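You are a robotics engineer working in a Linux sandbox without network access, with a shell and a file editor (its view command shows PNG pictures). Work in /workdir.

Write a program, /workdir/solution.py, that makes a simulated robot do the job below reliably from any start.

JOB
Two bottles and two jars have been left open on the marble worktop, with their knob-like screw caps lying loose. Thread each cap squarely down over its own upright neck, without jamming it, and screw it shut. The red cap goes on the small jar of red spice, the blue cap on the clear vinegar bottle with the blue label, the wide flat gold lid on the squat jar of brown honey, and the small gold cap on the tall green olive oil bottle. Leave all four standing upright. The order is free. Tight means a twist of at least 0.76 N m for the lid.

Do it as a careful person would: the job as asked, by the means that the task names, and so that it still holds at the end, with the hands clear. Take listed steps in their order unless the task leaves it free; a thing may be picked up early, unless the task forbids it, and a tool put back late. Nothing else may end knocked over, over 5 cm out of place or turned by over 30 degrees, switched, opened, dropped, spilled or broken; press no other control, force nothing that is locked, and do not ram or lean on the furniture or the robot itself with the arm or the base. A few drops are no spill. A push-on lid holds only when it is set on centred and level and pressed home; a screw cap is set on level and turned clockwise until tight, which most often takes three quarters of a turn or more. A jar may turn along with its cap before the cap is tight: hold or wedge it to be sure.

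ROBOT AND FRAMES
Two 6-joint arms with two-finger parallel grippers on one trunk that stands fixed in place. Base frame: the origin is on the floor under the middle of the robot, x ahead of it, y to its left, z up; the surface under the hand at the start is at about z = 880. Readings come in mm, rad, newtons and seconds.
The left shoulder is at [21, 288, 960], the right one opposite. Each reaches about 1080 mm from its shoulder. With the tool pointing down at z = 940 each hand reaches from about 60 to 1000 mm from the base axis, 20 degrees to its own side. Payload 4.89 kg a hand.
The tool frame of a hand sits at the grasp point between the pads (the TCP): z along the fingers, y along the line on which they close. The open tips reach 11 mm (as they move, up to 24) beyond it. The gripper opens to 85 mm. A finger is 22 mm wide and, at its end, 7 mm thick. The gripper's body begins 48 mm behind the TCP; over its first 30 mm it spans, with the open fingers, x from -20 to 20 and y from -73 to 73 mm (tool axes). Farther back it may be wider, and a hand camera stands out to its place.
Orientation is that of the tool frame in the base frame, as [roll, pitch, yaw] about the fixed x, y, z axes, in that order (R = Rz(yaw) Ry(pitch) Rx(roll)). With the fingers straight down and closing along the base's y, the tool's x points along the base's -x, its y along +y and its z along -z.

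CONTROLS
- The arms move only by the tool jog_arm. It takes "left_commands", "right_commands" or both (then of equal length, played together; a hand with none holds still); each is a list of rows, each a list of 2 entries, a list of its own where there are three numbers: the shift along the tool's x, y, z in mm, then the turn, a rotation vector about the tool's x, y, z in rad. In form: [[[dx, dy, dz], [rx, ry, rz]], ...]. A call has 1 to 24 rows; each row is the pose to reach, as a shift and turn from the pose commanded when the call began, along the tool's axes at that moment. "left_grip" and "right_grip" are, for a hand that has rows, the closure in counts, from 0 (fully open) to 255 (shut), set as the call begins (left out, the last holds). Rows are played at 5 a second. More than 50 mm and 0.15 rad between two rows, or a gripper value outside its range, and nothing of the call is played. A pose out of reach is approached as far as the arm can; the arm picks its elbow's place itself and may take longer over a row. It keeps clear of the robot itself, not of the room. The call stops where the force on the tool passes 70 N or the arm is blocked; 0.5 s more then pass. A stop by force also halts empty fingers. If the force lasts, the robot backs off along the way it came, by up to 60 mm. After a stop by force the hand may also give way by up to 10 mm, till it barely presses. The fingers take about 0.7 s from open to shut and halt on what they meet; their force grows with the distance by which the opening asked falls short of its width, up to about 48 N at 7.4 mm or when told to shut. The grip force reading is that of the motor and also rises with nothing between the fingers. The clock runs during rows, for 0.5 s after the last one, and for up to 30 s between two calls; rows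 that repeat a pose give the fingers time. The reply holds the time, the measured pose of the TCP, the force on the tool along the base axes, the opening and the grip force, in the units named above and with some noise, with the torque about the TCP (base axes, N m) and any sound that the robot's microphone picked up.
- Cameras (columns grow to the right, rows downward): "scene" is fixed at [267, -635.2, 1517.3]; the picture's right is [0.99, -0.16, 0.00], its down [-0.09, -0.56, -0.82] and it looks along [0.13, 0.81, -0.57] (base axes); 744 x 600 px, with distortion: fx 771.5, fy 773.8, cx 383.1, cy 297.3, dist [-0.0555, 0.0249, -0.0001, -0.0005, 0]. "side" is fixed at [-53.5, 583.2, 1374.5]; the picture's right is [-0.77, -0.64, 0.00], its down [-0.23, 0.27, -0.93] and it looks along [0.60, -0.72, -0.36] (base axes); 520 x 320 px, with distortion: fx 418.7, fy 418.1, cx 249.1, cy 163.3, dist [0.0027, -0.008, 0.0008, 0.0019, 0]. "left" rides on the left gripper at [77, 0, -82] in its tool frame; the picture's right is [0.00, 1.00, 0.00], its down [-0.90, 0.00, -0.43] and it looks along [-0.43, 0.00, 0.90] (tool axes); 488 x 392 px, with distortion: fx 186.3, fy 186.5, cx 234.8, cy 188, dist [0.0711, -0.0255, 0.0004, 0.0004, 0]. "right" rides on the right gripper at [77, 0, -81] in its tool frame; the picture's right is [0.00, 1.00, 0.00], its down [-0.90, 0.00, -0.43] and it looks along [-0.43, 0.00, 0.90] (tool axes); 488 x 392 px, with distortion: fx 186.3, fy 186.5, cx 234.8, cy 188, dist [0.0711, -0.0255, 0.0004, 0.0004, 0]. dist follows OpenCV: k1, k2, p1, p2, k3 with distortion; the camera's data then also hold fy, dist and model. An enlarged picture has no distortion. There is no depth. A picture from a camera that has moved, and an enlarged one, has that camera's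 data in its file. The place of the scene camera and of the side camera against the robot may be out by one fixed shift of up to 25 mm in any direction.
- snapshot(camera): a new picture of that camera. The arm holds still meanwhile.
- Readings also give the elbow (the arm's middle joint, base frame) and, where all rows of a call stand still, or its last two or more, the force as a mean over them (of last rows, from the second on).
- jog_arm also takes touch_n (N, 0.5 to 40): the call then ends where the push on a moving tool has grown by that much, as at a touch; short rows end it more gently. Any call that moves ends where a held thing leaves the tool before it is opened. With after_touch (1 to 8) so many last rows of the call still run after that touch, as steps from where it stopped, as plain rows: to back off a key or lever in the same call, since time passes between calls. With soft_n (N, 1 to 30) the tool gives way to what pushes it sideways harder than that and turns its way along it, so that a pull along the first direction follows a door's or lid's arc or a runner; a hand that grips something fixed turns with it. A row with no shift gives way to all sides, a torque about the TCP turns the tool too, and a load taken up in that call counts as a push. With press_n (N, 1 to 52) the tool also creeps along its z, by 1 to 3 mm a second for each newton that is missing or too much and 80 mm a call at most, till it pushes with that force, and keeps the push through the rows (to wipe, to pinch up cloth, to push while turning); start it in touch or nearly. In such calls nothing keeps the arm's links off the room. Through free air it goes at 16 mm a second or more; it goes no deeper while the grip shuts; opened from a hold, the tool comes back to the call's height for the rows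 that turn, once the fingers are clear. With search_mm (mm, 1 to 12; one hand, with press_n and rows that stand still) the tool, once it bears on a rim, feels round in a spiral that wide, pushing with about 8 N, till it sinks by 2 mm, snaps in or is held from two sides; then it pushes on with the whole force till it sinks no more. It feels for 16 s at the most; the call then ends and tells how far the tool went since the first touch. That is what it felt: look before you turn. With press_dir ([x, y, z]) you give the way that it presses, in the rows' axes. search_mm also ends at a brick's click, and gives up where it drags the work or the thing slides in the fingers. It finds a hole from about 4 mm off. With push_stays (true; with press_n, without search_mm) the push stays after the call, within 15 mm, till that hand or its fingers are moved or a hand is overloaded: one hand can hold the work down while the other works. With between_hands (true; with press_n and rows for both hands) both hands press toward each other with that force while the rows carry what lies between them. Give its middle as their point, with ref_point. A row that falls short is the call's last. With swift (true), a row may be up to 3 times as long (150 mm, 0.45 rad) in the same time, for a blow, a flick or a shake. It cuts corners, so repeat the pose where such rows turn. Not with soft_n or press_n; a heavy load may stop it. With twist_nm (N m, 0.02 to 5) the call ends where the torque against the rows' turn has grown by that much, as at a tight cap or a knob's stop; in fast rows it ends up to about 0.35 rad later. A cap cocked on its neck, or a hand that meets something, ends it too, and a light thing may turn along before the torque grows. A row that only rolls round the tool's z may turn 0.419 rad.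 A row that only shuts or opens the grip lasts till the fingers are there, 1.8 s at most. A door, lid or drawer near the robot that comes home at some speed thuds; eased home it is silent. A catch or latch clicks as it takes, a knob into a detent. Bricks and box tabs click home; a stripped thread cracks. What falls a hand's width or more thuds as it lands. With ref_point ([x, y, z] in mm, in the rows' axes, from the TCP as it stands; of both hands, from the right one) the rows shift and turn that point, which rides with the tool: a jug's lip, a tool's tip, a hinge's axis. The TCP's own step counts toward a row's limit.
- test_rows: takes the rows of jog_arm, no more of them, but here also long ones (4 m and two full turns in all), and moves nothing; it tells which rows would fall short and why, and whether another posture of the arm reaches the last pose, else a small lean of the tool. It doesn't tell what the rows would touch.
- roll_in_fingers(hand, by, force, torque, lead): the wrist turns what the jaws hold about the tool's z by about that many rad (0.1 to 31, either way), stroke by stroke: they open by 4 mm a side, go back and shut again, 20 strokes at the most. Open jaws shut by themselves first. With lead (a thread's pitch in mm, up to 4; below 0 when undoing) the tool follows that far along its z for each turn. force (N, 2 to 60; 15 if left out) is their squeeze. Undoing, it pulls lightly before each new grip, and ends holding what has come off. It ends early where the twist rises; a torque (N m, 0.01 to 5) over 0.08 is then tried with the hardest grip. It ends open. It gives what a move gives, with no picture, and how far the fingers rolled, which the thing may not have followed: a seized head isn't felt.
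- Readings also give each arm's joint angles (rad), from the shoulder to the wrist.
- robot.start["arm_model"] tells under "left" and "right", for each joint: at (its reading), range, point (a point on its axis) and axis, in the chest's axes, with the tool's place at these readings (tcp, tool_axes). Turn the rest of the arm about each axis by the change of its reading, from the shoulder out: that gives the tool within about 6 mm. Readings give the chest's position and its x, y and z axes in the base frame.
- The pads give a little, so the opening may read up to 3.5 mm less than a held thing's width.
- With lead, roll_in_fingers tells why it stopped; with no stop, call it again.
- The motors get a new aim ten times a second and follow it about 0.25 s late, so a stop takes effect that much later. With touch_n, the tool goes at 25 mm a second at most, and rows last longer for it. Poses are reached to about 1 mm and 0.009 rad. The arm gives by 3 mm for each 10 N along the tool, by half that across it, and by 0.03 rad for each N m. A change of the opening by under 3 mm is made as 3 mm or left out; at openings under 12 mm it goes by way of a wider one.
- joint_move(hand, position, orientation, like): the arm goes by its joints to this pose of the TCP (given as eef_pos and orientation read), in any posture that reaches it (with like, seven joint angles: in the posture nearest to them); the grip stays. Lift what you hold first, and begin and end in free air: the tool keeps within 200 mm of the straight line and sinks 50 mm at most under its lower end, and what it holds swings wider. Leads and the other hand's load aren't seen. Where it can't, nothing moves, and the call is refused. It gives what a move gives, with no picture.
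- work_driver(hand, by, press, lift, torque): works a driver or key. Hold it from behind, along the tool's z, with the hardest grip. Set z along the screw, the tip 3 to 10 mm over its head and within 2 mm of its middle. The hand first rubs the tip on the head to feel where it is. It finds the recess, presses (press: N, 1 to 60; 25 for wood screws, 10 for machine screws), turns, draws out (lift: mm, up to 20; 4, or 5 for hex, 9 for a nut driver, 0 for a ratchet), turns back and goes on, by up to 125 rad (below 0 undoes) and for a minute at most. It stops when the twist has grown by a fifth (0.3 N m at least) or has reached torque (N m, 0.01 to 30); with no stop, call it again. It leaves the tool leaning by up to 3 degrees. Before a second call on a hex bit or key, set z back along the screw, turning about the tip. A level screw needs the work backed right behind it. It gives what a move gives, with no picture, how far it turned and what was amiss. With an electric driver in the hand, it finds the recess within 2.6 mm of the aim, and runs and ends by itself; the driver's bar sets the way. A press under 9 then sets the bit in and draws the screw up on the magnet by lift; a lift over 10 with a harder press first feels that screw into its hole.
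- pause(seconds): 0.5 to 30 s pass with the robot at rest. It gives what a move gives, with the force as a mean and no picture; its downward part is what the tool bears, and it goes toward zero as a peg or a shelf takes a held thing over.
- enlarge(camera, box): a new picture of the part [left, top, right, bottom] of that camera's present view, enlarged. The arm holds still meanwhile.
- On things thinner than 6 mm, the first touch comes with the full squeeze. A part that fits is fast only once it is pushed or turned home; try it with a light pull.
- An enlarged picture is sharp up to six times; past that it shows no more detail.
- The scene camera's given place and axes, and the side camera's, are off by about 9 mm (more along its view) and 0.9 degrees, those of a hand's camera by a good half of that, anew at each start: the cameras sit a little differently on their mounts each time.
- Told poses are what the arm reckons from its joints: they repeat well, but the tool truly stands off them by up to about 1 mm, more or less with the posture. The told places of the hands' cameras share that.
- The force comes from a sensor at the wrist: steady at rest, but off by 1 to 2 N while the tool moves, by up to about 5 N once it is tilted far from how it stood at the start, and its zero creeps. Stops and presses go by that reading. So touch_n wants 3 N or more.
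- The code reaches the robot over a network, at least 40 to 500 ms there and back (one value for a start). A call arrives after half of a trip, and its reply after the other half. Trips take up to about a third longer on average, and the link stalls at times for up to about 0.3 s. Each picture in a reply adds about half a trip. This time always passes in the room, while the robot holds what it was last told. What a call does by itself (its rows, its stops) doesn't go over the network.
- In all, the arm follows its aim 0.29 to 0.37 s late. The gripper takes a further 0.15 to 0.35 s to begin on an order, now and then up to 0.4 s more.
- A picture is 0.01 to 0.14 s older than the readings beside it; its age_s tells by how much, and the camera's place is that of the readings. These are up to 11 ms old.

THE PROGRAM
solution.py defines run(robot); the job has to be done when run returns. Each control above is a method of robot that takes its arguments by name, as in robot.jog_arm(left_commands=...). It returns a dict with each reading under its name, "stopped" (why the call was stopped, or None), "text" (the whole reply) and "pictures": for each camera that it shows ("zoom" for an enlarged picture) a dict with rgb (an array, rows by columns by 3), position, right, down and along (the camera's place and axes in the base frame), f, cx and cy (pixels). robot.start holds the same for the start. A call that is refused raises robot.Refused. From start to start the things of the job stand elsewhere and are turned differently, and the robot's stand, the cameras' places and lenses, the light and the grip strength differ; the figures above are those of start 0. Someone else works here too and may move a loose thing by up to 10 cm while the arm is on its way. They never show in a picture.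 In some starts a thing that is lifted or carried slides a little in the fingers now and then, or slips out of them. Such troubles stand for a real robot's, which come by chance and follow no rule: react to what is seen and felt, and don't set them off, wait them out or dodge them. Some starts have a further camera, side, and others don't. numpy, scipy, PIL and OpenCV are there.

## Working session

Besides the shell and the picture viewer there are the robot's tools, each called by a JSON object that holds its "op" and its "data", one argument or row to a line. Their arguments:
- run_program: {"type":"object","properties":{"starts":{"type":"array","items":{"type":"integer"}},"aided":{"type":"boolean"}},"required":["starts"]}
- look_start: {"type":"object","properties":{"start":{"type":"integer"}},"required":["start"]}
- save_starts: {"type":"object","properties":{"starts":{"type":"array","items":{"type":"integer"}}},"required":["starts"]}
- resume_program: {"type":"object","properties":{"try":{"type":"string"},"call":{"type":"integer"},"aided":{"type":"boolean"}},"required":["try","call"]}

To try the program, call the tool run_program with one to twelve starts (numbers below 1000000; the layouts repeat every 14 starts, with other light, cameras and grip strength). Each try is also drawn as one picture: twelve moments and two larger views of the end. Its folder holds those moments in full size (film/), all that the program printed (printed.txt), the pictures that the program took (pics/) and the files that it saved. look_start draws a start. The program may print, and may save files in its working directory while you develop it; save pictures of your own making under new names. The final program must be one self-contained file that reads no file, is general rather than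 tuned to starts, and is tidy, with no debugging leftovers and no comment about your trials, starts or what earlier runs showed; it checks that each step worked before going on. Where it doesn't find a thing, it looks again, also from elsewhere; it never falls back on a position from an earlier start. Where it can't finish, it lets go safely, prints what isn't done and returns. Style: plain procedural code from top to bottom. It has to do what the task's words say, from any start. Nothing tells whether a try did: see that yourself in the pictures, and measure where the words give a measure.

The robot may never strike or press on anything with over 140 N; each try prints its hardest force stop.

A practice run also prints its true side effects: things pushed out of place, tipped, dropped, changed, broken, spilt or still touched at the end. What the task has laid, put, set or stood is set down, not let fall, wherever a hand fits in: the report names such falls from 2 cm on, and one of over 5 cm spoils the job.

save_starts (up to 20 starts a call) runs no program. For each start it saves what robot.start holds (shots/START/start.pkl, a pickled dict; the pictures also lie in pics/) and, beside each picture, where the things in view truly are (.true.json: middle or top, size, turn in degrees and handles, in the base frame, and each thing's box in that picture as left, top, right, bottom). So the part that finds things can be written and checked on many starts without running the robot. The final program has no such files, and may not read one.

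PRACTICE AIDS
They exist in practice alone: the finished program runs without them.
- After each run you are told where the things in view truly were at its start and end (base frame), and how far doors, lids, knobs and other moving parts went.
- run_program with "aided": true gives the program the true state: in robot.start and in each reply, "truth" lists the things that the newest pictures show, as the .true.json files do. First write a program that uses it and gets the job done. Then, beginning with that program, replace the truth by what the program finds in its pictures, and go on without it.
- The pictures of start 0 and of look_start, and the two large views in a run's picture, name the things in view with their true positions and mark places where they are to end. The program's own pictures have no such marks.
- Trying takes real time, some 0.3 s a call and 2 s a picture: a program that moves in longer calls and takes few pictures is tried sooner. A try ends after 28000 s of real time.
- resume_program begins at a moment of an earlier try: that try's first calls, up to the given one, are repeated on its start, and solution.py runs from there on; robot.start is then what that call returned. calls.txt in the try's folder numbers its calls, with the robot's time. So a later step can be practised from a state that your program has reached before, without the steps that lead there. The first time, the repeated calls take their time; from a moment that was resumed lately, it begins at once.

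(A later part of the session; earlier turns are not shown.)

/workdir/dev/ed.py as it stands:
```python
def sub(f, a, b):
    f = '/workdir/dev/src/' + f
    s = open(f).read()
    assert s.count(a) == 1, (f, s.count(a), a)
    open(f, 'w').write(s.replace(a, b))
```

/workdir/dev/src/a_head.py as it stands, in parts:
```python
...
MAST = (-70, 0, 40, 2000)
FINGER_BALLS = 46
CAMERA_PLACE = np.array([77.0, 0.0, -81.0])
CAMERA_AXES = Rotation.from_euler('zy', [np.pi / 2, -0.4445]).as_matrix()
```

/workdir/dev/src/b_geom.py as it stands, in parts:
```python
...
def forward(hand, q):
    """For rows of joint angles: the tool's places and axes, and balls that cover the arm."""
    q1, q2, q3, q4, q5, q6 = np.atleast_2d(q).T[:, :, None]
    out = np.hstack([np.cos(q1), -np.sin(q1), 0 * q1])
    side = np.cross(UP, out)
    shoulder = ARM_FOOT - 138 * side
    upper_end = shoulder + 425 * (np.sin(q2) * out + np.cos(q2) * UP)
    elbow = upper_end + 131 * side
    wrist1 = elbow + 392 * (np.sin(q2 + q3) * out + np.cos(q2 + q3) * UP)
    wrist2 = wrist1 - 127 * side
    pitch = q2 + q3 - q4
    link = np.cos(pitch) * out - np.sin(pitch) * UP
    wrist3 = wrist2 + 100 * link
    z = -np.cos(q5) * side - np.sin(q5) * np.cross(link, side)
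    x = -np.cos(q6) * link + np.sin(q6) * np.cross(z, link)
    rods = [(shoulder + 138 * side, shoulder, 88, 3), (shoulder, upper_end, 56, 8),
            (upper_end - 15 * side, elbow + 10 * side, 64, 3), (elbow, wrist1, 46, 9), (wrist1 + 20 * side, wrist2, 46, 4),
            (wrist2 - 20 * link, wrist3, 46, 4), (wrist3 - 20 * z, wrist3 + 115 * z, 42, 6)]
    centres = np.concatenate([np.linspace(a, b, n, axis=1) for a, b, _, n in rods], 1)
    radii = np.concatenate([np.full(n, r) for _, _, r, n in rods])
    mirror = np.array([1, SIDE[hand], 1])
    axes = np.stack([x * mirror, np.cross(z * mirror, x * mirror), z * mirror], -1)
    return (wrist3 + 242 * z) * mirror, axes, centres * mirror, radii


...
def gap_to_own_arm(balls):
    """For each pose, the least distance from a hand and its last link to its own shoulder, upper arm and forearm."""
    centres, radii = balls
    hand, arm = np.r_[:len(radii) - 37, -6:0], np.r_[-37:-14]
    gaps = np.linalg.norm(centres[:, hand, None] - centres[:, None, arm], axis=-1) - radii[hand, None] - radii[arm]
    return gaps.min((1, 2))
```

```bash
cd /workdir/dev; cat src/g_steps.py
```

```text
# ---------------------------------------------------------------- picking up and setting down

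def holds(state, hand, width):
    return width - 5 < opening_of(state, hand) < width + 3


def shut_on(state, hand, name, width):
    grip(state, hand, 0)
    if not holds(state, hand, width):
        raise RuntimeError(f'the fingers missed the {name}')


def rise(state, hand, height):
    """Go straight up to a height over the worktop."""
    place, axes = state['aim'][hand]
    if place[2] < state['table'] + height:
        glide(state, hand, np.append(place[:2], state['table'] + height), axes, 25)


def come_down(state, hand, name, place, axes, gap):
    """Bring the open fingers down round a thing."""
    travel(state, hand, place + 35 * UP, axes, [name], gap)
    settle(state, hand, place + 35 * UP, axes)
    if glide(state, hand, place, axes, 3, touch_n=5):
        raise RuntimeError(f'the fingers met something on their way down to the {name}')


def set_down(state, hand, place, axes, gap):
    """Lower what the hand holds until the worktop bears it, and let it go."""
    glide(state, hand, place - 3 * UP, axes, 1.5, touch_n=4)
    grip(state, hand, gap)
    rise(state, hand, place[2] - state['table'] + 45)


def make_room(state, crowded):
    """Move a vessel a little, by its top, so that the hands have room at a crowded thing."""
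    name, hand, axes, spot = plan_shift(state, crowded)
    rest(state, OTHER[hand])
    sight(state, hand, name)
    place, gap = neck_grip(state, name, state['place'][name])
    come_down(state, hand, name, place, axes, gap)
    shut_on(state, hand, name, gap - 16)
    glide(state, hand, place + 7 * UP, axes, 2)
    glide(state, hand, np.append(spot, place[2] + 7), axes, 3, touch_n=6)
    state['place'][name] = state['aim'][hand][0][:2]
    set_down(state, hand, np.append(state['place'][name], place[2]), axes, gap)


def pick_cap(state, hand, cap):
    sight(state, hand, cap)
    place, axes, room = plan_pick(state, hand, cap, state['place'][cap])
    if room < 3:
        raise RuntimeError(f'there is no room for the fingers at the {cap}')
    come_down(state, hand, cap, place, axes, CAPS[cap]['width'] + 16)
    shut_on(state, hand, cap, CAPS[cap]['width'])
    state['carried'][hand] = cap
    del state['place'][cap]
    rise(state, hand, 70)


def check_carried(state):
    for hand, cap in list(state['carried'].items()):
        if not holds(state, hand, CAPS[cap]['width']):
            del state['carried'][hand]
            raise RuntimeError(f'the {cap} has slipped out of the fingers')


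def put_cap_down(state, hand):
    """Set the cap in a hand down on a free spot near where it lay."""
    cap = state['carried'][hand]
    place, axes = plan_spot(state, hand, cap)
    rest(state, OTHER[hand])
    travel(state, hand, place + 30 * UP, axes)
    set_down(state, hand, place, axes, CAPS[cap]['width'] + 16)
    state['place'][cap] = place[:2]
    del state['carried'][hand]


# ---------------------------------------------------------------- holding a vessel

def hold_vessel(state, plan):
    """Bring the holding hand down in front of the vessel and, after a last look, close it round the vessel."""
    name, holder, axes = plan['name'], plan['holder'], plan['axes']
    rest(state, plan['capper'], plan['wait'])
    check_carried(state)
    state['failed'][holder].append(plan['way'][0])
    swing(state, holder, plan['way'][-1])
    grip(state, holder, plan['gap'])
    check_carried(state)
    state['hold'] = dict(plan, places=holding_places(state, name, axes, plan['height']))
    back = state['hold']['places'][1]
    glide(state, holder, back + 110 * UP, axes, 20)
    if glide(state, holder, back, axes, 5, touch_n=7):
        raise RuntimeError(f'the hand met something in front of the {name}')
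    sight(state, plan['capper'], name)
    if name == 'oil bottle' and np.cos(4 * (state['faces'] - np.arctan2(axes[1, 2], axes[0, 2]))) < 0.8:
        raise RuntimeError(f'the {name} has been turned')
    closed, back, _ = state['hold']['places'] = holding_places(state, name, axes, plan['height'])
    settle(state, holder, back, axes)
    if glide(state, holder, closed, axes, 4, touch_n=6):
        raise RuntimeError(f'the fingers met something on their way to the {name}')
    settle(state, holder, closed, axes)
    grip(state, holder, VESSELS[name]['width'] + 4)
    shut_on(state, holder, name, VESSELS[name]['width'])
    state['failed'][holder].pop()


def release_vessel(state):
    """Open the holding hand and take it back and up the way it came."""
    hold = state['hold']
    holder, axes = hold['holder'], hold['axes']
    _, back, high = hold['places']
    grip(state, holder, hold['gap'])
    if state['aim'][holder][0][2] < back[2] + 10:
        glide(state, holder, back, axes, 12)
    glide(state, holder, high, axes, 25)
    state['hold'] = None


def withdraw(state):
    """Take both hands out of the way, whatever they were in the middle of; a loose cap stays in its hand."""
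    for hand in HANDS:
        if points_down(state, hand):
            if hand not in state['carried'] and state['now'][hand + '_gripper_force'] > 15:
                grip(state, hand, opening_of(state, hand) + 12)
            rise(state, hand, 330)
    if state['hold']:
        rest(state, state['hold']['capper'], state['hold']['wait'])
        release_vessel(state)
    for hand in sorted(HANDS, key=lambda hand: points_down(state, hand)):
        rest(state, hand)
    check_carried(state)


# ---------------------------------------------------------------- screwing a cap on

def over_neck(state, plan, bottom):
    """The TCP for fingers round a cap whose lower edge is that high over the rim, and the tool axes of a stroke."""
    name = plan['name']
    place = cap_grip(state, plan['cap'], state['place'][name], VESSELS[name]['height'] + bottom)
    return place, rolled(plan['capper'], place)[1][plan['rolls']]


def roll_index(state, hand, stroke):
    return int(np.argmax([np.trace(axes.T @ pose_of(state, hand)[1]) for axes in stroke]))


def press(state, hand, rows, force, **options):
    play(state, {hand: [state['aim'][hand]] * rows}, press_n=force, **options)


def twist(state, hand, poses, limit, **options):
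    """Turn through these poses. Returns whether the twist has grown by the limit."""
    stopped = play(state, {hand: poses}, twist_nm=limit, **options)
    if stopped and 'torque grew' not in state['now']['text']:
        raise RuntimeError(f'the {hand} hand was stopped while it turned a cap')
    return bool(stopped)


def seat_cap(state, plan):
    """Lower the cap level over the neck; where it bears on the rim, feel for the way in."""
    name, cap, hand = plan['name'], plan['cap'], plan['capper']
    sight(state, hand, name)
    rim, stroke = over_neck(state, plan, 0)
    entered = rim[2] - CAPS[cap]['depth'] / 2 + 1
    axes = stroke[len(stroke) // 2]
    travel(state, hand, rim + 38 * UP, axes, [name])
    glide(state, hand, rim + 8 * UP, axes, 10)
    settle(state, hand, rim + 8 * UP, axes)
    check_carried(state)
    press(state, hand, 16, 6)
    if pose_of(state, hand)[0][2] > entered:
        press(state, hand, 8, 8, search_mm=7)
    check_carried(state)
    if pose_of(state, hand)[0][2] > entered:
        raise RuntimeError(f'the {cap} would not go over the neck')
    del state['carried'][hand]
    state['capped'].add(name)


def regrip(state, plan, place, stroke, end):
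    """Open the fingers a little, roll to one end of a stroke, and shut them level on the cap."""
    hand, cap = plan['capper'], plan['cap']
    grip(state, hand, CAPS[cap]['width'] + 12)
    start = roll_index(state, hand, stroke)
    order = np.linspace(start, end, abs(end - start) + 1).round().astype(int)
    poses = line(state['aim'][hand], (place, stroke[start])) + [(place, stroke[k]) for k in order]
    if play(state, {hand: poses + poses[-1:]}):
        raise RuntimeError(f'the {hand} hand was stopped on its way')
    settle(state, hand, place, stroke[end])
    shut_on(state, hand, cap, CAPS[cap]['width'])


def tighten(state, plan):
    """Turn slowly on. Returns whether the cap has taken its twist, or has stood firm while the grip slipped."""
    hand, cap = plan['capper'], CAPS[plan['cap']]
    idle, firm = twist_of(state, hand), 0
    for _ in range(6):
        place, axes = state['aim'][hand]
        wanting = cap['twist'] - (twist_of(state, hand) - idle)
        if wanting < 0.03 or twist(state, hand, [(place, axes @ turn('z', 0.01 * k)) for k in range(1, 16)], wanting):
            return True
        if firm or twist_of(state, hand) - idle > cap['firm']:
            firm += 1
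        if firm == 3:
            break
    return firm > 0


def screw_down(state, plan):
    """Turn the cap clockwise, stroke by stroke, until the twist rises; then slowly on until it is tight."""
    cap, hand = plan['cap'], plan['capper']
    place, stroke = over_neck(state, plan, 1.5 - CAPS[cap]['depth'])
    turned = 0
    while turned < 15:
        regrip(state, plan, place, stroke, 0)
        press(state, hand, 4, 6)
        level = np.append(place[:2], state['aim'][hand][0][2])
        snug = twist(state, hand, [(level, axes) for axes in stroke[1:]], 0.15, press_n=6)
        turned += max(roll_index(state, hand, stroke), 1) * ROLL_STEP
        if snug and turned < 2.5:
            raise RuntimeError(f'the {cap} binds too early')
        if snug:
            regrip(state, plan, place, stroke, 0)
            if tighten(state, plan):
                return
    raise RuntimeError(f'the {cap} turns without getting tight')


def top_of_cap(state, plan):
    """Feel, with shut fingers, how far the top of the cap is over the vessel's rim."""
    hand, rim = plan['capper'], VESSELS[plan['name']]['height']
    grip(state, hand, CAPS[plan['cap']]['width'] + 12)
    rise(state, hand, rim + 50)
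    grip(state, hand, 0)
    press(state, hand, 12, 5)
    top = pose_of(state, hand)[0][2] - tip_reach(0) - state['table'] - rim
    rise(state, hand, rim + 60)
    return top


def close_vessel(state, plan):
    rest(state, plan['holder'])
    pick_cap(state, plan['capper'], plan['cap'])
    hold_vessel(state, plan)
    seat_cap(state, plan)
    screw_down(state, plan)
    if not -3 < top_of_cap(state, plan) < 8:
        raise RuntimeError(f"the {plan['cap']} does not sit squarely")
    state['tight'].add(plan['name'])


def take_cap_off(state, plan):
    """Undo a cap that did not go on well and lift it off, so that it can be set on anew."""
    name, cap, hand = plan['name'], plan['cap'], plan['capper']
    rest(state, plan['holder'])
    hold_vessel(state, plan)
    place, stroke = over_neck(state, plan, 25)
    travel(state, hand, place, stroke[-1], [name])
    top = top_of_cap(state, plan)
    if top < -3:
        state['capped'].remove(name)
        raise RuntimeError(f'there is no cap on the {name}')
    place = over_neck(state, plan, max(top - CAPS[cap]['height'], -CAPS[cap]['depth']) + 1.5)[0]
    come_down(state, hand, name, place, stroke[-1], CAPS[cap]['width'] + 12)
    for _ in range(8):
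        regrip(state, plan, place, stroke, len(stroke) - 1)
        twist(state, hand, [(place, axes) for axes in stroke[-2::-1]], 1.6)
        if not glide(state, hand, place + 24 * UP, state['aim'][hand][1], 1.5, touch_n=6):
            state['capped'].remove(name)
            state['carried'][hand] = cap
            return
    raise RuntimeError(f'the {cap} will not come off')


# ---------------------------------------------------------------- the job

def next_step(state, missing):
    """Work on the first open vessel that the hands have room for, or make room."""
    names = [name for name in VESSELS if name not in state['tight'] and VESSELS[name]['cap'] not in missing]
    if not names or any(name in VESSELS for name in missing):
        raise RuntimeError('no sight of the ' + ' or the '.join(missing))
    for hand, name in (('left', 'oil bottle'), ('right', 'vinegar bottle')):
        if hand not in state['trimmed']:
            rest(state, OTHER[hand])
            trim_mount(state, hand, name)
    for name in names:
        plan = plan_closing(state, name)
        if plan:
            return (take_cap_off if name in state['capped'] else close_vessel)(state, plan)
    make_room(state, names[0])


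def one_round(state):
    """Look round and take the next step. Returns whether there is nothing more to do."""
    if state['mount']:
        withdraw(state)
    else:
        calibrate(state)
    state['missing'] = survey(state)
    if state['carried']:
        put_cap_down(state, *state['carried'])
    elif state['round'] >= ROUNDS - 3 or (len(state['tight']) == len(VESSELS)):
        withdraw(state)
        return True
    else:
        next_step(state, state['missing'])
    return False


def run(robot):
    state = dict(robot=robot, now=robot.start, table=WORKTOP, mount=None, trimmed=set(), place={}, home={}, missing=[],
                 capped=set(), tight=set(), carried={}, hold=None, failed={hand: [] for hand in HANDS})
    state['aim'] = {hand: pose_of(state, hand) for hand in HANDS}
    for state['round'] in range(ROUNDS):
        try:
            if one_round(state):
                break
        except (RuntimeError, robot.Refused) as trouble:
            print('Trouble:', trouble)
    for name, vessel in VESSELS.items():
        done = name in state['tight'] and name not in state['missing']
        print(f"The {vessel['cap']} is {'tight' if done else 'NOT known to be tight'} on the {name}.")
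```

```bash
cd /workdir/dev; cat dbg.py mk.sh ed.py t6.py fake.py
```

```text
import pickle, traceback, sys, re
np.set_printoptions(suppress=True, linewidth=200)
DBG_VIEWS = []
DBG_MAX_TROUBLES = 4
DBG_LOG = open('log.txt', 'w', buffering=1)
DBG_S = {'n': 0, 'truth': {}, 'troubles': 0}
_print = print
def L(*a): _print(*a, file=DBG_LOG)
def print(*a):
    L('PRINT', *a); _print(*a)
    if str(a[0]).startswith('Trouble'):
        L('TB', ' < '.join(f'{f.name}:{f.lineno}' for f in traceback.extract_tb(sys.exc_info()[2])[::-1]))
        DBG_S['state']['robot'].snapshot(camera='scene')
        DBG_S['troubles'] += 1
        if DBG_S['troubles'] >= DBG_MAX_TROUBLES: raise ValueError('stop')
def DBG_truth(r, near=None):
    out = []
    for t in r.get('truth') or []:
        n = t['name']
        if n == 'egg': continue
        if n == 'lid': n = {32: 'blue', 39: 'red', 60: 'LID', 33: 'gold'}.get(int(round(sorted(t['size'])[1])), 'lid?' + str(t['size']))
        v = (*t.get('centre', t.get('top', [0, 0, 0])), t.get('yaw', 0), t.get('tilt', 0))
        old = DBG_S['truth'].get(n)
        if old is None or max(abs(a - b) for a, b in zip(v, old)) >= 1:
            DBG_S['truth'][n] = v
            if old is None: out.append(f'{n[:9]}=({",".join(f"{x:.0f}" for x in v)})'); continue
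            d = max(abs(a - b) for a, b in zip(v[:3], old[:3]))
            out.append(f'{n[:9]}{"!" if d > 8 else ":"}({",".join(f"{x:.0f}" for x in v)})')
    return ' '.join(out)
class DBG_Robot:
    def __init__(self, robot):
        self.r = robot; self.start = robot.start; self.Refused = robot.Refused
        L('T', DBG_truth(robot.start))
    def __getattr__(self, name):
        def call(**k):
            DBG_S['n'] += 1
            who = [f.name for f in traceback.extract_stack()[:-1] if f.filename.endswith('solution.py') and not f.name.startswith(('DBG', '<', 'run', 'one_round', 'next_step', 'play', 'wrapped', 'close_vessel'))]
            opts = {a: (round(b, 2) if isinstance(b, float) else b) for a, b in k.items() if not a.endswith('commands') and a not in ('box', 'position', 'orientation')}
            if 'like' in opts: opts['like'] = np.delete(np.round(opts['like'], 2), 2).tolist()
            try: r = getattr(self.r, name)(**k)
            except self.Refused as e:
                L('C', DBG_S['n'], '/'.join(who), name, opts, 'REFUSED', e); raise
            s = ''
            if 'left_eef_pos' in r and name in ('jog_arm', 'joint_move'):
                for h in HANDS:
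                    if h + '_commands' in k or k.get('hand') == h:
                        s += f" {h[0].upper()}{r[h + '_eef_pos']} y{r[h + '_orientation'][2]:.2f} F{r[h + '_force']} T{r[h + '_wrist_torque'][2]} g{r[h + '_finger_gap']}/{r[h + '_gripper_force']:.0f}"
                    else:
                        s += f" ({h[0]} F{np.linalg.norm(r[h + '_force']):.0f} g{r[h + '_finger_gap']:.0f})"
            txt = [l for l in r['text'].split('\n') if l.strip() and not l.startswith(('left_', 'right_', 'chest', 'clock', 'left joints', 'right joints'))]
            L('C', DBG_S['n'], r.get('clock'), '/'.join(who), opts if opts else '', s, DBG_truth(r), txt if txt and name != 'enlarge' else '')
            return r
        return call
def DBG_wrap(name, after):
    inner = globals()[name]
    def wrapped(*a, **k):
        out = inner(*a, **k); after(out, *a); return out
    globals()[name] = wrapped
def DBG_view(view, state, *a):
    DBG_S['state'] = state
    v = {k: x for k, x in view.items() if k != 'rgb'}
    v.update(png=cv2.imencode('.png', view['rgb'])[1], clock=state['now']['clock'], caller=sys._getframe(2).f_code.co_name, call=DBG_S['n'],
             place=dict(state['place']), capped=set(state['capped']), carried=dict(state['carried']), table=state['table'],
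             mount={h: m.copy() for h, m in (state['mount'] or {}).items()}, truth=dict(DBG_S['truth']))
    DBG_VIEWS.append(v)
def DBG_plan(P, state, name):
    if not P: return L('PLAN', name, None)
    z = P['axes'][:, 2]
    L('PLAN', name, f"{P['capper']}: {P['score']:.0f} az{np.degrees(np.arctan2(z[1],z[0])):.0f} t{np.degrees(np.arcsin(-z[2])):.0f} u{P['axes'][2,0]:.0f} h{P['height']} n{len(P['rolls'])} w{P['wait'][0]}", P['way'][-1].round(2))
def DBG_ring(out, state, views, xy, *a):
    if len(views) == 1: L('SIGHT', out[0].round(1), (out[0] - xy).round(1), round(out[1], 2))
    else: DBG_S.setdefault('cands', []).append(f'{out[1]:.2f}@{out[0][0]:.0f},{out[0][1]:.0f}')
DBG_wrap('picture', DBG_view)
DBG_wrap('plan_closing', DBG_plan)
DBG_wrap('ring_search', DBG_ring)
DBG_wrap('find', lambda out, state, views, name, found: L('FIND', name, None if out is None else out.round(1), *DBG_S.pop('cands', [])))
DBG_wrap('fit_mount', lambda out, views: L('MOUNT', None if out is None else out.round(4)))
DBG_wrap('plan_shift', lambda out, *a: L('SHIFT', out[0], out[1], out[3].round(1)))
DBG_wrap('top_of_cap', lambda out, *a: L('TOP', round(out, 1)))
DBG_wrap('tighten', lambda out, *a: L('TIGHTEN', out))
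DBG_wrap('trim_mount', lambda out, state, hand, name: L('TRIM', hand, state['mount'][hand].round(3), state['place'][name].round(1), state.get('faces')))
DBG_run = run
def run(robot):
    try: DBG_run(DBG_Robot(robot))
    except Exception:
        L('CRASH', traceback.format_exc()); _print(traceback.format_exc()[-300:])
    pickle.dump(DBG_VIEWS, open('views.pkl', 'wb'))
#!/bin/bash
cd /workdir/dev; cat src/[a-h]_*.py dbg.py "$@" > ../solution.py; python3 -m py_compile ../solution.py && wc -l ../solution.py
def sub(f, a, b):
    f = '/workdir/dev/src/' + f
    s = open(f).read()
    assert s.count(a) == 1, (f, s.count(a), a)
    open(f, 'w').write(s.replace(a, b))
import pickle,json,glob,time,sys
for f in ('a_head','b_geom','c_move','d_see','e_plan'): exec(open(f'/workdir/dev/src/{f}.py').read())
np.set_printoptions(suppress=True,linewidth=200,precision=2)
def layout(n):
    th={}
    for f in glob.glob(f'/workdir/shots/{n}/pics/*.true.json'):
        for t in json.load(open(f))['things']: th[t['name']]=t
    place={k:np.array(th[v]['centre'][:2]) for k,v in {'spice jar':'spice jar','honey jar':'honey jar','vinegar bottle':'bottle of white vinegar','oil bottle':'olive oil bottle'}.items()}
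    caps={'red cap':(370,40),'blue cap':(370,-100),'gold lid':(380,150),'small gold cap':(380,270)}
    which={32:'blue cap',39:'red cap',60:'gold lid',33:'small gold cap'}[int(th['lid']['size'][0])]
    sh=np.array(th['lid']['centre'][:2])-caps[which]
    place.update({k:v+sh for k,v in caps.items()})
    st=dict(place=place,home=dict(place),table=880.,capped=set(),faces=(np.radians(th['olive oil bottle']['yaw'])+np.pi/4)%(np.pi/2)-np.pi/4,front=min(p[0] for p in place.values()),now={},aim={},mount={h:np.zeros(7) for h in HANDS},round=0,failed={h:[] for h in HANDS},carried={},hold=None)
    for h in HANDS: put(st,h,ASIDE)
    return st
def put(st,h,q,gap=85):
    p,R=forward(h,q)[:2]; st['aim'][h]=(p[0],R[0])
    st['now'].update({h+'_joint angles':np.insert(q,2,0),h+'_finger_gap':gap,h+'_eef_pos':p[0],h+'_orientation':Rotation.from_matrix(R[0]).as_euler('xyz')})
def show(st,P):
    z=P['axes'][:,2]
    r=swing_route(st,P['holder'],ASIDE,P['way'][-1],arm_balls(P['capper'],P['wait'],85))
    return f"{P['capper'][0]}: {P['score']:.0f} az{np.degrees(np.arctan2(z[1],z[0])):.0f} t{np.degrees(np.arcsin(-z[2])):.0f} u{P['axes'][2,0]:.0f} h{P['height']} q={P['way'][-1]} n{len(P['rolls'])} r{len(r)} w{P['wait'][0]} g{gap_to_arm(arm_balls(P['holder'],P['way'],85),arm_balls(P['capper'],P['wait'],85)).min():.0f}"
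if __name__=='__main__':
  for n in [int(a) for a in sys.argv[1:]] or [0,1,3,4,5,6,7,8,9,10,11,12,13]:
    st=layout(n)
    for name,v in VESSELS.items():
        for k in range(3):
            t=time.time(); P=plan_closing(st,name)
            if P: print(n,name[:3],show(st,P),f'{time.time()-t:.0f}s',flush=True); break
            try: who,hand,axes,spot=plan_shift(st,name)
            except RuntimeError as e: print(n,name,e); break
            print(n,name[:3],'SHIFT',who,hand,spot-st['place'][who]); st['place'][who]=spot
        st['capped'].add(name); del st['place'][v['cap']]
"""A crude stand-in for the robot, to catch slips of the pen: perfect vision, no physics."""
import sys, re, glob, json, time
import numpy as np
src = ''.join(open(f'/workdir/dev/src/{f}.py').read() for f in ('a_head','b_geom','c_move','d_see','e_plan','f_look','g_steps'))
exec(src)
exec(open('/workdir/dev/t6.py').read().split('\n',2)[2].split('if __name__')[0])
class Fake:
    class Refused(Exception): pass
    def __init__(s, n, move=None, events=()):
        st = layout(n); s.pl = {k: v.astype(float) for k, v in st['place'].items()}; s.faces = st['faces']; s.on = {}; s.ang = {}
        if move: s.pl[move[0]] = s.pl[move[0]] + move[1]
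        s.q = {h: RESTS[2].copy() for h in HANDS}; s.gap = {h: 85. for h in HANDS}; s.held = {h: None for h in HANDS}
        s.n = 0; s.t = 0; s.tz = 0; s.events = set(events); s.low = {}; s.start = s.read()
    def read(s, stopped=None):
        r = dict(stopped=stopped, text=stopped or '', clock=s.t)
        for h in HANDS:
            p, R = forward(h, s.q[h])[:2]
            r.update({h+'_eef_pos': p[0], h+'_orientation': Rotation.from_matrix(R[0]).as_euler('xyz'), h+'_joint angles': np.insert(s.q[h], 2, 0),
                      h+'_finger_gap': s.gap[h], h+'_gripper_force': 40 if s.held[h] or s.gap[h] == 0 else 0, h+'_force': [0,0,0], h+'_wrist_torque': [0,0,s.tz]})
        return r
    def joint_move(s, hand, position, orientation, like):
        s.n += 1; s.t += 2
        if 'refuse' in s.events and like[5] < -1: s.events.discard('refuse'); raise s.Refused('no way')
        s.q[hand] = np.delete(like, 2); return s.read()
    def at(s, p):
        for k, xy in s.pl.items():
            if np.linalg.norm(xy - p[:2]) < 14 and p[2] - 24 < 880 + THINGS[k]['height'] + 3: return k
    def jog_arm(s, **k):
        s.n += 1; stopped = None
        for h in HANDS:
            rows = k.get(h + '_commands')
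            if not rows: continue
            assert 1 <= len(rows) <= 24
            s.t += len(rows) / 5 + 0.8
            p0, R0 = [a[0] for a in forward(h, s.q[h])[:2]]
            if h + '_grip' in k:
                want = 85 * (1 - k[h + '_grip'] / 255); th = s.held[h] or s.at(p0)
                if th in VESSELS and R0[2, 2] < -0.95: w = CAPS[VESSELS[th]['cap']]['width'] - (0 if th in s.on else 3)
                else: w = THINGS[th]['width'] if th else 0
                if want < w:
                    s.gap[h] = w - 1; s.held[h] = th
                    if th in CAPS: s.pl.pop(th, None)
                else:
                    s.gap[h] = want
                    if s.held[h] in CAPS:
                        v = s.at(p0)
                        if v: s.on[v] = s.held[h]; s.ang[v] = 0
                        else: s.pl[s.held[h]] = p0[:2]
                    s.held[h] = None
            last = (p0, R0)
            for sh, rv in rows:
                p, R = p0 + R0 @ sh, R0 @ Rotation.from_rotvec(rv).as_matrix()
                assert np.linalg.norm(p - last[0]) <= 50.01 and Rotation.from_matrix(last[1].T @ R).magnitude() <= 0.1501, (p, last[0], Rotation.from_matrix(last[1].T @ R).magnitude())
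                q = inverse(h, p, R, np.sign(s.q[h][4]))[0]
                if np.isnan(q).any() or np.abs(q - s.q[h]).max() > 1: print('  !! bad row', q, s.q[h], p); return s.read('out of reach')
                v = s.held[h]
                if v in s.on and R[2, 2] < -0.95:
                    if 'twist_nm' in k:
                        s.ang[v] += Rotation.from_matrix(last[1].T @ R).as_rotvec()[2]
                        if s.ang[v] > 4.4 or ('jam' in s.events and s.ang[v] > 1): s.events.discard('jam'); stopped = 'the torque grew'; s.q[h] = q; break
                    elif p[2] > p0[2] + 3 and s.held[OTHER[h]] == v:
                        if s.ang[v] > 0: stopped = 'touch'; break
                        s.held[h] = s.on.pop(v)
                if s.held[h] in VESSELS and R[2, 2] < -0.95 and 'twist_nm' not in k: s.pl[s.held[h]] = p[:2]
                s.q[h] = q; last = (p, R)
                b = arm_balls(h, q, s.gap[h]); near = [n for n in s.pl if np.linalg.norm(s.pl[n] - p[:2]) > 16]
                g = gap_to_posts(b, posts_of(dict(place=s.pl, table=880, capped=set(s.on)), near))[0]
                ga = gap_to_arm(b, arm_balls(OTHER[h], s.q[OTHER[h]], s.gap[OTHER[h]]))[0]
                if min(g, ga) < 2 and len(k) < 4: s.low[(h, round(g), round(ga))] = p.round()
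            if 'press_n' in k and 'twist_nm' not in k:
                p, R = last; v = next((n for n in VESSELS if np.linalg.norm(s.pl[n] - p[:2]) < 3)); c = CAPS[VESSELS[v]['cap']]
                z = 880 + VESSELS[v]['height'] + (tip_reach(0) + 3 if s.gap[h] == 0 else tip_reach(c['width']) + 5 - c['depth'])
                if 'rim' in s.events and s.held[h] in CAPS:
                    z += 12
                    if 'search_mm' in k: s.events.discard('rim')
                s.q[h] = inverse(h, np.append(p[:2], z), R)[0]
            if 'slip' in s.events and s.held[h] in CAPS and last[0][2] > 1200:
                s.events.discard('slip'); s.pl[s.held[h]] = np.array([380., last[0][1]]); s.held[h] = None; s.gap[h] = 0; stopped = 'left the tool'
        return s.read(stopped)
def picture(state, hand, *a): return None
def fit_mount(views): return np.zeros(7)
def picture(state, hand, *a): return {'hand': hand}
def find(state, views, name, found):
    r = state['robot']
    return r.pl[name].copy() if name in r.pl and (name in state['capped']) == (name in r.on) else None
def ring_search(state, views, xy, *a):
    near = [p for p in state['robot'].pl.values() if np.linalg.norm(p - xy) < 12]
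    return (near[0].copy(), 0.6) if near else (xy, 0)
def squareness(state, *a): return state['robot'].faces
if __name__ == '__main__':
    for a in sys.argv[1:]:
        n, *ev = a.split(',')
        r = Fake(int(n), events=ev); print('==', a, flush=True); run(r); print('calls', r.n, 'time', round(r.t), r.on.keys(), list(r.low.items())[:8])
```

```bash
cd /workdir/runs; ls; for s in 14 15 19 22; do echo == $s; grep -E "seat_cap/press|top_of_cap/press|TOP|PRINT" 018_start$s/log.txt | cut -c1-330; done
```

```text
002_start0
003_start0
004_start0
005_start0
006_start0
007_start0
007_start10
008_start0
008_start10
009_start0
010_start0
011_start0
012_start0
013_start1
014_start1
015_start1
016_start1
017_start3
017_start4
017_start5
018_start14
018_start15
018_start18
018_start19
018_start20
018_start21
018_start22
018_start23
018_start24
018_start25
018_start26
018_start27
== 14
C 89 161.4 seat_cap/press {'press_n': 6}  (l F5 g66) R[492.8, -221.9, 1124.9] y-2.92 F[-1.0, 0.1, 6.5] T0.0 g31.3/34 blue!(493,-222,1111,-166,0) 
C 112 217.7 top_of_cap/press {'press_n': 5}  (l F6 g66) R[492.5, -222.1, 1141.5] y-1.82 F[-0.3, -0.1, 0.1] T-0.01 g0.0/28 blue:(492,-222,1108,-77,0) 
TOP 4.4
C 169 328.4 seat_cap/press {'press_n': 6}  L[447.1, -12.4, 990.0] y2.61 F[-0.6, 1.7, 6.9] T0.01 g38.4/35 (r F4 g42) red!(447,-12,978,48,0) 
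C 193 388.3 top_of_cap/press {'press_n': 5}  L[446.6, -12.4, 1009.1] y-2.70 F[-0.1, 0.0, 1.2] T0.01 g0.0/26 (r F3 g41) 
TOP 5.0
C 251 495.0 seat_cap/press {'press_n': 6}  L[522.0, 183.0, 1190.0] y3.00 F[0.2, -0.1, 0.8] T0.0 g32.3/35 (r F3 g62) gold!(521,183,1175,56,0) 
C 252 513.2 seat_cap/press {'press_n': 8, 'search_mm': 7}  L[522.6, 188.3, 1179.9] y3.00 F[-1.5, -9.1, 6.9] T-0.02 g32.3/35 (r F8 g62) olive oil:(522,186,1024,-110,1) gold!(522,188,1165,57,1) ['the left tool went since the first touch: [0.3, 5.7, 0.4]']
C 276 572.2 top_of_cap/press {'press_n': 5}  L[522.3, 183.1, 1197.5] y-2.31 F[-0.7, 0.7, 0.8] T0.01 g0.0/29 (r F1 g62) 
TOP 5.4
C 357 724.6 seat_cap/press {'press_n': 6}  (l F5 g70) R[535.7, 95.7, 991.1] y-3.00 F[-0.4, 1.0, 4.9] T-0.05 g59.6/35 honey jar:(536,95,928,-90,0) lid?[60.0!(536,95,976,-2,0) 
C 388 796.3 top_of_cap/press {'press_n': 5}  (l F6 g70) R[535.8, 96.0, 1003.6] y-2.40 F[0.1, 0.3, 2.2] T-0.02 g0.0/24 
TOP 3.5
PRINT The blue cap is tight on the vinegar bottle.
PRINT The red cap is tight on the spice jar.
PRINT The small gold cap is tight on the oil bottle.
PRINT The gold lid is tight on the honey jar.
== 15
C 79 165.2 seat_cap/press {'press_n': 6}  (l F5 g64) R[521.1, -357.5, 1127.7] y3.05 F[0.0, 0.2, 4.1] T0.01 g31.3/37 blue!(521,-358,1111,-166,0) 
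C 110 240.8 top_of_cap/press {'press_n': 5}  (l F4 g64) R[521.0, -357.5, 1143.3] y-2.27 F[0.3, 0.2, 0.4] T0.01 g0.0/31 
TOP 6.6
C 174 371.7 seat_cap/press {'press_n': 6}  L[458.5, -148.8, 994.2] y2.44 F[0.2, 0.1, 6.4] T0.02 g38.8/38 (r F2 g42) red!(459,-149,978,41,0) 
C 199 436.9 top_of_cap/press {'press_n': 5}  L[458.9, -149.7, 1006.7] y-2.79 F[-0.6, 0.6, 4.9] T0.02 g0.0/28 (r F1 g41) red:(459,-150,974,129,0) 
TOP 3.0
C 256 555.3 seat_cap/press {'press_n': 6}  L[528.6, 198.9, 1180.2] y3.03 F[0.6, 0.7, 6.9] T-0.01 g32.3/38 (r F2 g62) gold!(529,199,1165,139,0) 
C 282 625.4 top_of_cap/press {'press_n': 5}  L[528.7, 199.5, 1195.3] y-2.42 F[0.2, 0.3, 0.5] T0.02 g0.0/23 (r F3 g62)  
TOP 3.6
C 339 746.5 seat_cap/press {'press_n': 6}  (l F4 g69) R[510.2, -23.8, 990.0] y2.58 F[-0.9, -0.9, 6.0] T-0.01 g59.2/38 lid?[60.0!(511,-24,975,4,0) 
C 370 822.3 top_of_cap/press {'press_n': 5}  (l F4 g68) R[510.8, -25.1, 1004.3] y-2.96 F[-0.1, 0.1, 0.5] T0.02 g0.0/31 
TOP 4.6
PRINT The blue cap is tight on the vinegar bottle.
PRINT The red cap is tight on the spice jar.
PRINT The small gold cap is tight on the oil bottle.
PRINT The gold lid is tight on the honey jar.
== 19
C 88 151.4 seat_cap/press {'press_n': 6}  (l F2 g65) R[442.3, -306.5, 1122.4] y-3.13 F[1.7, 0.3, 6.8] T0.05 g31.2/35 blue!(442,-307,1110,-179,0) 
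C 111 207.1 top_of_cap/press {'press_n': 5}  (l F2 g65) R[442.5, -306.5, 1142.1] y-2.03 F[0.1, 0.3, -0.1] T0.01 g0.0/28 
TOP 4.7
C 167 310.3 seat_cap/press {'press_n': 6}  L[439.3, -90.0, 998.3] y2.49 F[0.4, -0.4, 1.2] T-0.01 g38.4/35 (r F2 g42) red!(439,-90,987,65,1) 
C 191 367.1 top_of_cap/press {'press_n': 5}  L[439.5, -90.9, 1013.0] y-2.74 F[0.0, -0.5, 1.0] T-0.01 g0.0/29 (r F2 g42) 
TOP 8.6
PRINT Trouble: the red cap does not sit squarely
C 244 461.0 take_cap_off/top_of_cap/press {'press_n': 5}  L[439.1, -90.7, 1019.4] y1.09 F[0.2, 0.0, 1.1] T0.01 g0.0/28 (r F1 g43) red:(439,-90,975,152,0) 
TOP 15.0
PRINT Trouble: the fingers missed the red cap
C 296 557.1 take_cap_off/top_of_cap/press {'press_n': 5}  L[439.7, -90.7, 1020.8] y1.10 F[0.3, 0.2, 0.5] T0.0 g0.0/28 (r F1 g42) 
TOP 16.4
PRINT Trouble: the fingers missed the red cap
C 354 660.6 take_cap_off/top_of_cap/press {'press_n': 5}  L[439.5, -91.6, 1022.1] y1.09 F[0.3, 0.0, 1.3] T0.01 g0.0/26 (r F1 g43) red:(439,-91,974,152,0) 
TOP 17.7
PRINT Trouble: the fingers missed the red cap
== 22
C 90 159.5 seat_cap/press {'press_n': 6}  (l F2 g66) R[416.7, -393.9, 1129.3] y2.90 F[0.5, 0.7, 5.2] T0.04 g31.2/37 blue!(417,-394,1111,119,0) 
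C 117 219.2 top_of_cap/press {'press_n': 5}  (l F2 g66) R[417.1, -393.3, 1143.1] y-2.30 F[0.0, 0.1, -0.6] T0.06 g0.0/27 
TOP 5.7
PRINT Trouble: an arm fell short of its pose
C 225 419.0 seat_cap/press {'press_n': 6}  L[417.6, -205.9, 995.0] y2.34 F[-0.4, 0.6, 6.9] T0.02 g38.8/38 (r F3 g43) red!(417,-206,978,111,0) 
C 249 475.2 top_of_cap/press {'press_n': 5}  L[417.6, -206.9, 1015.8] y-2.89 F[0.5, -0.3, 0.9] T0.0 g0.0/25 (r F3 g43) 
TOP 11.4
PRINT Trouble: the red cap does not sit squarely
C 299 568.7 take_cap_off/top_of_cap/press {'press_n': 5}  L[417.4, -207.8, 1009.8] y0.94 F[0.1, -0.1, 0.6] T0.02 g0.0/31 (r F3 g43) 
TOP 5.4
C 392 752.5 seat_cap/press {'press_n': 6}  L[418.8, -208.8, 995.0] y2.35 F[-0.4, 0.3, 4.8] T0.02 g38.8/38 (r F4 g43) red!(418,-208,978,104,0) 
C 417 816.5 top_of_cap/press {'press_n': 5}  L[418.3, -209.3, 1007.0] y3.12 F[-0.6, 0.0, 5.9] T0.0 g0.0/28 (r F3 g41) 
TOP 2.6
PRINT Trouble: an arm fell short of its pose
PRINT Trouble: an arm fell short of its pose
```

```bash
cd /workdir/dev; (OMP_NUM_THREADS=1 timeout 560 python3 t6.py 0 1 3 4 5 6 7 > /tmp/t6a.txt 2>&1 &) ; OMP_NUM_THREADS=1 timeout 560 python3 t6.py 8 9 10 11 12 13 > /tmp/t6b.txt 2>&1; sleep 20; cat /tmp/t6a.txt /tmp/t6b.txt; nproc
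```

```text
8 vinegar bottle no room can be made round the vinegar bottle
8 spi SHIFT honey jar right [-14.36  39.47]
8 spice jar no room can be made round the spice jar
8 oil SHIFT oil bottle left [-14.36  39.47]
8 oil bottle no room can be made round the oil bottle
8 honey jar no room can be made round the honey jar
9 vinegar bottle no room can be made round the vinegar bottle
9 spi SHIFT spice jar left [-14.36 -39.47]
9 spice jar no room can be made round the spice jar
9 oil SHIFT oil bottle left [-14.36  39.47]
9 oil SHIFT honey jar right [-36.37 -21.  ]
9 oil bottle no room can be made round the oil bottle
9 honey jar no room can be made round the honey jar
10 vin SHIFT vinegar bottle left [-14.36 -39.47]
10 vin SHIFT spice jar left [-41.36   7.29]
10 vinegar bottle no room can be made round the vinegar bottle
10 spice jar no room can be made round the spice jar
10 oil SHIFT oil bottle left [-14.36  39.47]
10 oil SHIFT honey jar right [-27.   -32.17]
10 oil bottle no room can be made round the oil bottle
10 hon SHIFT spice jar left [ 14.36 -39.47]
10 hon SHIFT honey jar right [12.63 -7.29]
10 honey jar no room can be made round the honey jar
11 vinegar bottle no room can be made round the vinegar bottle
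11 spice jar no room can be made round the spice jar
11 oil SHIFT oil bottle left [-14.36  39.47]
11 oil bottle no room can be made round the oil bottle
11 honey jar no room can be made round the honey jar
12 vin SHIFT spice jar left [-41.36  -7.29]
12 vinegar bottle no room can be made round the vinegar bottle
12 spice jar no room can be made round the spice jar
12 oil SHIFT oil bottle left [-14.36  39.47]
12 oil bottle no room can be made round the oil bottle
12 honey jar no room can be made round the honey jar
13 vinegar bottle no room can be made round the vinegar bottle
13 spi SHIFT honey jar right [-14.36  39.47]
13 spice jar no room can be made round the spice jar
13 oil SHIFT honey jar right [  0.   -78.93]
13 oil bottle no room can be made round the oil bottle
13 honey jar no room can be made round the honey jar
2
```

```bash
cd /workdir/dev; python3 - <<'EOF'
from ed import sub
sub('b_geom.py', """    rods = [(shoulder + 138 * side, shoulder, 88, 3), (shoulder, upper_end, 56, 8),
            (upper_end - 15 * side, elbow + 10 * side, 64, 3), (elbow, wrist1, 46, 9), (wrist1 + 20 * side, wrist2, 46, 4),
            (wrist2 - 20 * link, wrist3, 46, 4), (wrist3 - 20 * z, wrist3 + 115 * z, 42, 6)]
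""", """    rods = [(shoulder + 138 * side, shoulder, 56, 3), (shoulder, upper_end, 56, 8),
            (upper_end - 15 * side, elbow + 10 * side, 64, 3), (elbow, wrist1, 46, 9),
            (wrist1 + 20 * side, wrist2, 46, 4), (wrist2 - 20 * link, wrist3, 46, 4),
            (wrist3 - 20 * z, wrist3 + 115 * z, 42, 6)]
""")
sub('b_geom.py', """    gaps = np.linalg.norm(centres[:, hand, None] - centres[:, None, arm], axis=-1) - radii[hand, None] - radii[arm]
    return gaps.min((1, 2))""", """    gaps = np.linalg.norm(centres[:, hand, None] - centres[:, None, arm], axis=-1) - radii[hand, None] - radii[arm]
    gaps[..., :3] -= SHOULDER_BULGE
    return gaps.min((1, 2))""")
sub('a_head.py', "FINGER_BALLS = 46\n", "FINGER_BALLS = 46\nSHOULDER_BULGE = 32\n")
EOF
(OMP_NUM_THREADS=1 timeout 560 python3 t6.py 0 1 3 4 5 6 7 > /tmp/t6a.txt 2>&1 &) ; OMP_NUM_THREADS=1 timeout 560 python3 t6.py 8 9 10 11 12 13 > /tmp/t6b.txt 2>&1; sleep 25; cat /tmp/t6a.txt /tmp/t6b.txt
```

```text
0 vin r: 86 az-30 t4 u1 h75 q=[ 1.    0.27  1.55  0.17 -2.04  0.04] n21 r2 w-0.4 g148 3s
0 spi l: 78 az20 t8 u1 h56 q=[ 0.84 -0.2   1.99  0.07 -2.06  0.07] n21 r2 w-0.75 g241 2s
0 oil l: 82 az70 t13 u1 h160 q=[ 0.42  0.22  1.53 -0.14 -0.79 -0.23] n21 r2 w-0.75 g272 0s
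0 hon SHIFT oil bottle left [-14.36  39.47]
0 hon r: 63 az0 t8 u1 h56 q=[ 0.75 -0.07  1.89  0.06 -2.31  0.13] n13 r2 w-0.75 g239 1s
1 vin r: 86 az-40 t4 u1 h125 q=[ 0.99  0.52  1.2   0.07 -1.86  0.02] n21 r2 w-0.4 g119 2s
1 spi l: 79 az10 t8 u1 h56 q=[ 0.58 -0.45  2.16 -0.01 -1.97  0.06] n21 r2 w-0.75 g327 2s
1 oil l: 83 az68 t4 u1 h160 q=[ 0.45  0.2   1.65  0.18 -0.84 -0.06] n21 r2 w-0.75 g269 0s
1 hon r: 73 az-30 t8 u1 h56 q=[ 0.61 -0.16  1.96  0.09 -1.66  0.01] n15 r2 w-0.75 g289 2s
3 vin r: 85 az-60 t4 u1 h75 q=[ 0.96  0.49  1.24  0.09 -1.48 -0.01] n21 r2 w-0.4 g120 2s
3 spi l: 78 az10 t8 u1 h56 q=[ 0.69 -0.22  2.01  0.06 -2.08  0.08] n21 r2 w-0.75 g275 2s
3 oil l: 84 az15 t4 u1 h90 q=[ 1.07  0.45  1.31  0.08 -2.37  0.07] n21 r2 w-0.07 g97 1s
3 hon r: 74 az-20 t8 u1 h56 q=[ 0.68 -0.16  1.96  0.09 -1.9   0.05] n15 r2 w-0.75 g269 1s
4 vin r: 83 az-30 t8 u1 h125 q=[ 1.1   0.31  1.45  0.03 -2.14  0.09] n21 r2 w-0.07 g122 2s
4 spi l: 78 az10 t8 u1 h56 q=[ 0.73 -0.38  2.12  0.01 -2.12  0.09] n21 r2 w-0.75 g295 2s
4 oil l: 78 az87 t8 u1 h160 q=[ 0.37  0.35  1.41 -0.14 -0.44 -0.3 ] n21 r2 w-0.75 g255 0s
4 hon r: 74 az-20 t8 u1 h56 q=[ 0.8  -0.17  1.98  0.08 -2.01  0.07] n15 r2 w-0.75 g245 1s
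5 vin r: 86 az-50 t4 u1 h75 q=[ 0.96  0.28  1.54  0.18 -1.65  0.01] n21 r2 w-0.4 g125 2s
5 spi l: 78 az20 t8 u1 h56 q=[ 0.62 -0.43  2.15 -0.   -1.84  0.04] n21 r2 w-0.75 g319 2s
5 oil l: 78 az4 t20 u-1 h160 q=[1.16 0.47 1.47 2.85 2.56 0.58] n21 r4 w-0.07 g62 0s
5 hon r: 73 az-10 t8 u1 h56 q=[ 0.83 -0.38  2.12 -0.   -2.22  0.11] n15 r2 w-0.75 g285 2s
6 vin r: 84 az-70 t4 u1 h125 q=[ 0.93  0.5   1.22  0.08 -1.28 -0.02] n21 r2 w-0.4 g115 1s
6 spi l: 78 az10 t8 u1 h56 q=[ 0.71 -0.46  2.16 -0.03 -2.1   0.08] n21 r2 w-0.75 g313 2s
6 oil r: 84 az9 t20 u1 h125 q=[ 0.91 -0.22  2.37  3.07  2.54 -2.58] n21 r4 w-0.75 g251 1s
6 hon SHIFT oil bottle left [-14.36  39.47]
6 hon l: 72 az20 t8 u1 h56 q=[ 0.81 -0.08  1.9   0.09 -2.03  0.07] n15 r2 w-0.75 g226 1s
7 vin r: 86 az-40 t4 u1 h75 q=[ 0.98  0.3   1.51  0.17 -1.85  0.02] n21 r2 w-0.4 g143 2s
7 spi r: 77 az-30 t8 u1 h56 q=[ 0.81 -0.25  2.03  0.07 -1.86  0.04] n21 r2 w-0.75 g247 2s
7 oil l: 85 az57 t4 u1 h160 q=[ 0.77  0.32  1.48  0.16 -1.35 -0.02] n21 r2 w-0.75 g187 0s
7 hon r: 75 az0 t8 u1 h56 q=[ 0.71 -0.2   2.    0.05 -2.27  0.12] n14 r2 w-0.75 g268 2s
8 vin r: 83 az-70 t13 u1 h125 q=[ 0.89  0.45  1.2  -0.15 -1.24 -0.08] n21 r2 w-0.4 g127 2s
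8 spi l: 78 az0 t8 u1 h56 q=[ 0.73 -0.48  2.18 -0.06 -2.29  0.12] n21 r2 w-0.75 g317 1s
8 oil r: 85 az-37 t4 u1 h125 q=[-0.2  -0.61  2.27 -0.01 -0.72 -0.08] n21 r2 w-0.75 g365 1s
8 hon r: 73 az-30 t8 u1 h56 q=[ 0.86 -0.16  1.96  0.09 -1.9   0.05] n15 r2 w-0.75 g229 1s
9 vin r: 86 az-50 t4 u1 h75 q=[ 0.94  0.36  1.43  0.15 -1.64  0.  ] n21 r2 w-0.4 g144 2s
9 spi l: 70 az20 t8 u1 h56 q=[ 0.88 -0.18  1.98  0.07 -2.1   0.08] n21 r2 w-0.75 g231 2s
9 oil l: 77 az18 t20 u-1 h160 q=[1.16 0.45 1.53 3.05 2.35 0.37] n21 r4 w-0.07 g73 1s
9 hon r: 64 az0 t4 u1 h56 q=[ 0.69 -0.26  2.08  0.17 -2.26  0.06] n13 r2 w-0.75 g286 1s
10 vin l: 87 az0 t4 u1 h75 q=[ 0.82 -0.51  2.23  0.05 -2.39  0.07] n21 r2 w-0.75 g323 3s
10 spi l: 78 az20 t8 u1 h56 q=[ 0.9  -0.43  2.15 -0.02 -2.11  0.08] n21 r2 w-0.75 g292 2s
10 oil r: 87 az5 t4 u1 h90 q=[ 0.78 -0.32  2.13  0.13 -2.44  0.08] n21 r3 w-0.75 g283 1s
10 hon SHIFT oil bottle left [-14.36  39.47]
10 hon r: 75 az-10 t8 u1 h56 q=[ 0.82 -0.22  2.01  0.05 -2.21  0.1 ] n14 r2 w-0.75 g249 1s
11 vin r: 73 az-70 t4 u1 h125 q=[ 1.02  0.33  1.47  0.16 -1.37 -0.01] n21 r2 w-0.07 g85 1s
11 spi l: 69 az10 t13 u-1 h48 q=[ 1.22 -0.33  1.96 -0.37 -2.57 -2.77] n21 r2 w-0.75 g254 2s
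11 oil l: 74 az71 t4 u1 h160 q=[ 0.55  0.04  1.82  0.2  -0.89 -0.06] n21 r2 w-0.75 g175 0s
11 hon r: 75 az-10 t8 u1 h56 q=[ 0.92 -0.2   2.    0.04 -2.31  0.13] n14 r2 w-0.75 g228 1s
12 vin l: 83 az50 t20 u-1 h125 q=[-0.05 -0.25  1.85 -0.51 -0.72  2.72] n21 r4 w-0.75 g369 2s
12 spi r: 75 az-20 t8 u1 h56 q=[ 1.08 -0.06  1.88  0.06 -2.3   0.13] n16 r2 w-0.75 g169 2s
12 oil l: 82 az78 t13 u1 h160 q=[ 0.6   0.26  1.47 -0.14 -0.84 -0.21] n21 r2 w-0.75 g166 0s
12 hon r: 73 az0 t8 u1 h56 q=[ 0.79 -0.22  2.02  0.03 -2.35  0.14] n13 r2 w-0.75 g255 1s
13 vin r: 77 az-40 t4 u1 h125 q=[ 1.08  0.28  1.54  0.17 -1.95  0.03] n21 r2 w-0.07 g128 1s
13 spi l: 81 az20 t4 u1 h48 q=[ 1.19 -0.45  2.2   0.07 -2.41  0.08] n21 r2 w-0.75 g281 2s
13 oil l: 85 az9 t8 u-1 h160 q=[ 1.16  0.25  1.44 -0.14 -2.56 -2.93] n21 r2 w-0.07 g124 1s
13 hon r: 62 az-30 t4 u1 h56 q=[ 0.77 -0.23  2.07  0.19 -1.82  0.02] n15 r2 w-0.75 g256 1s
```

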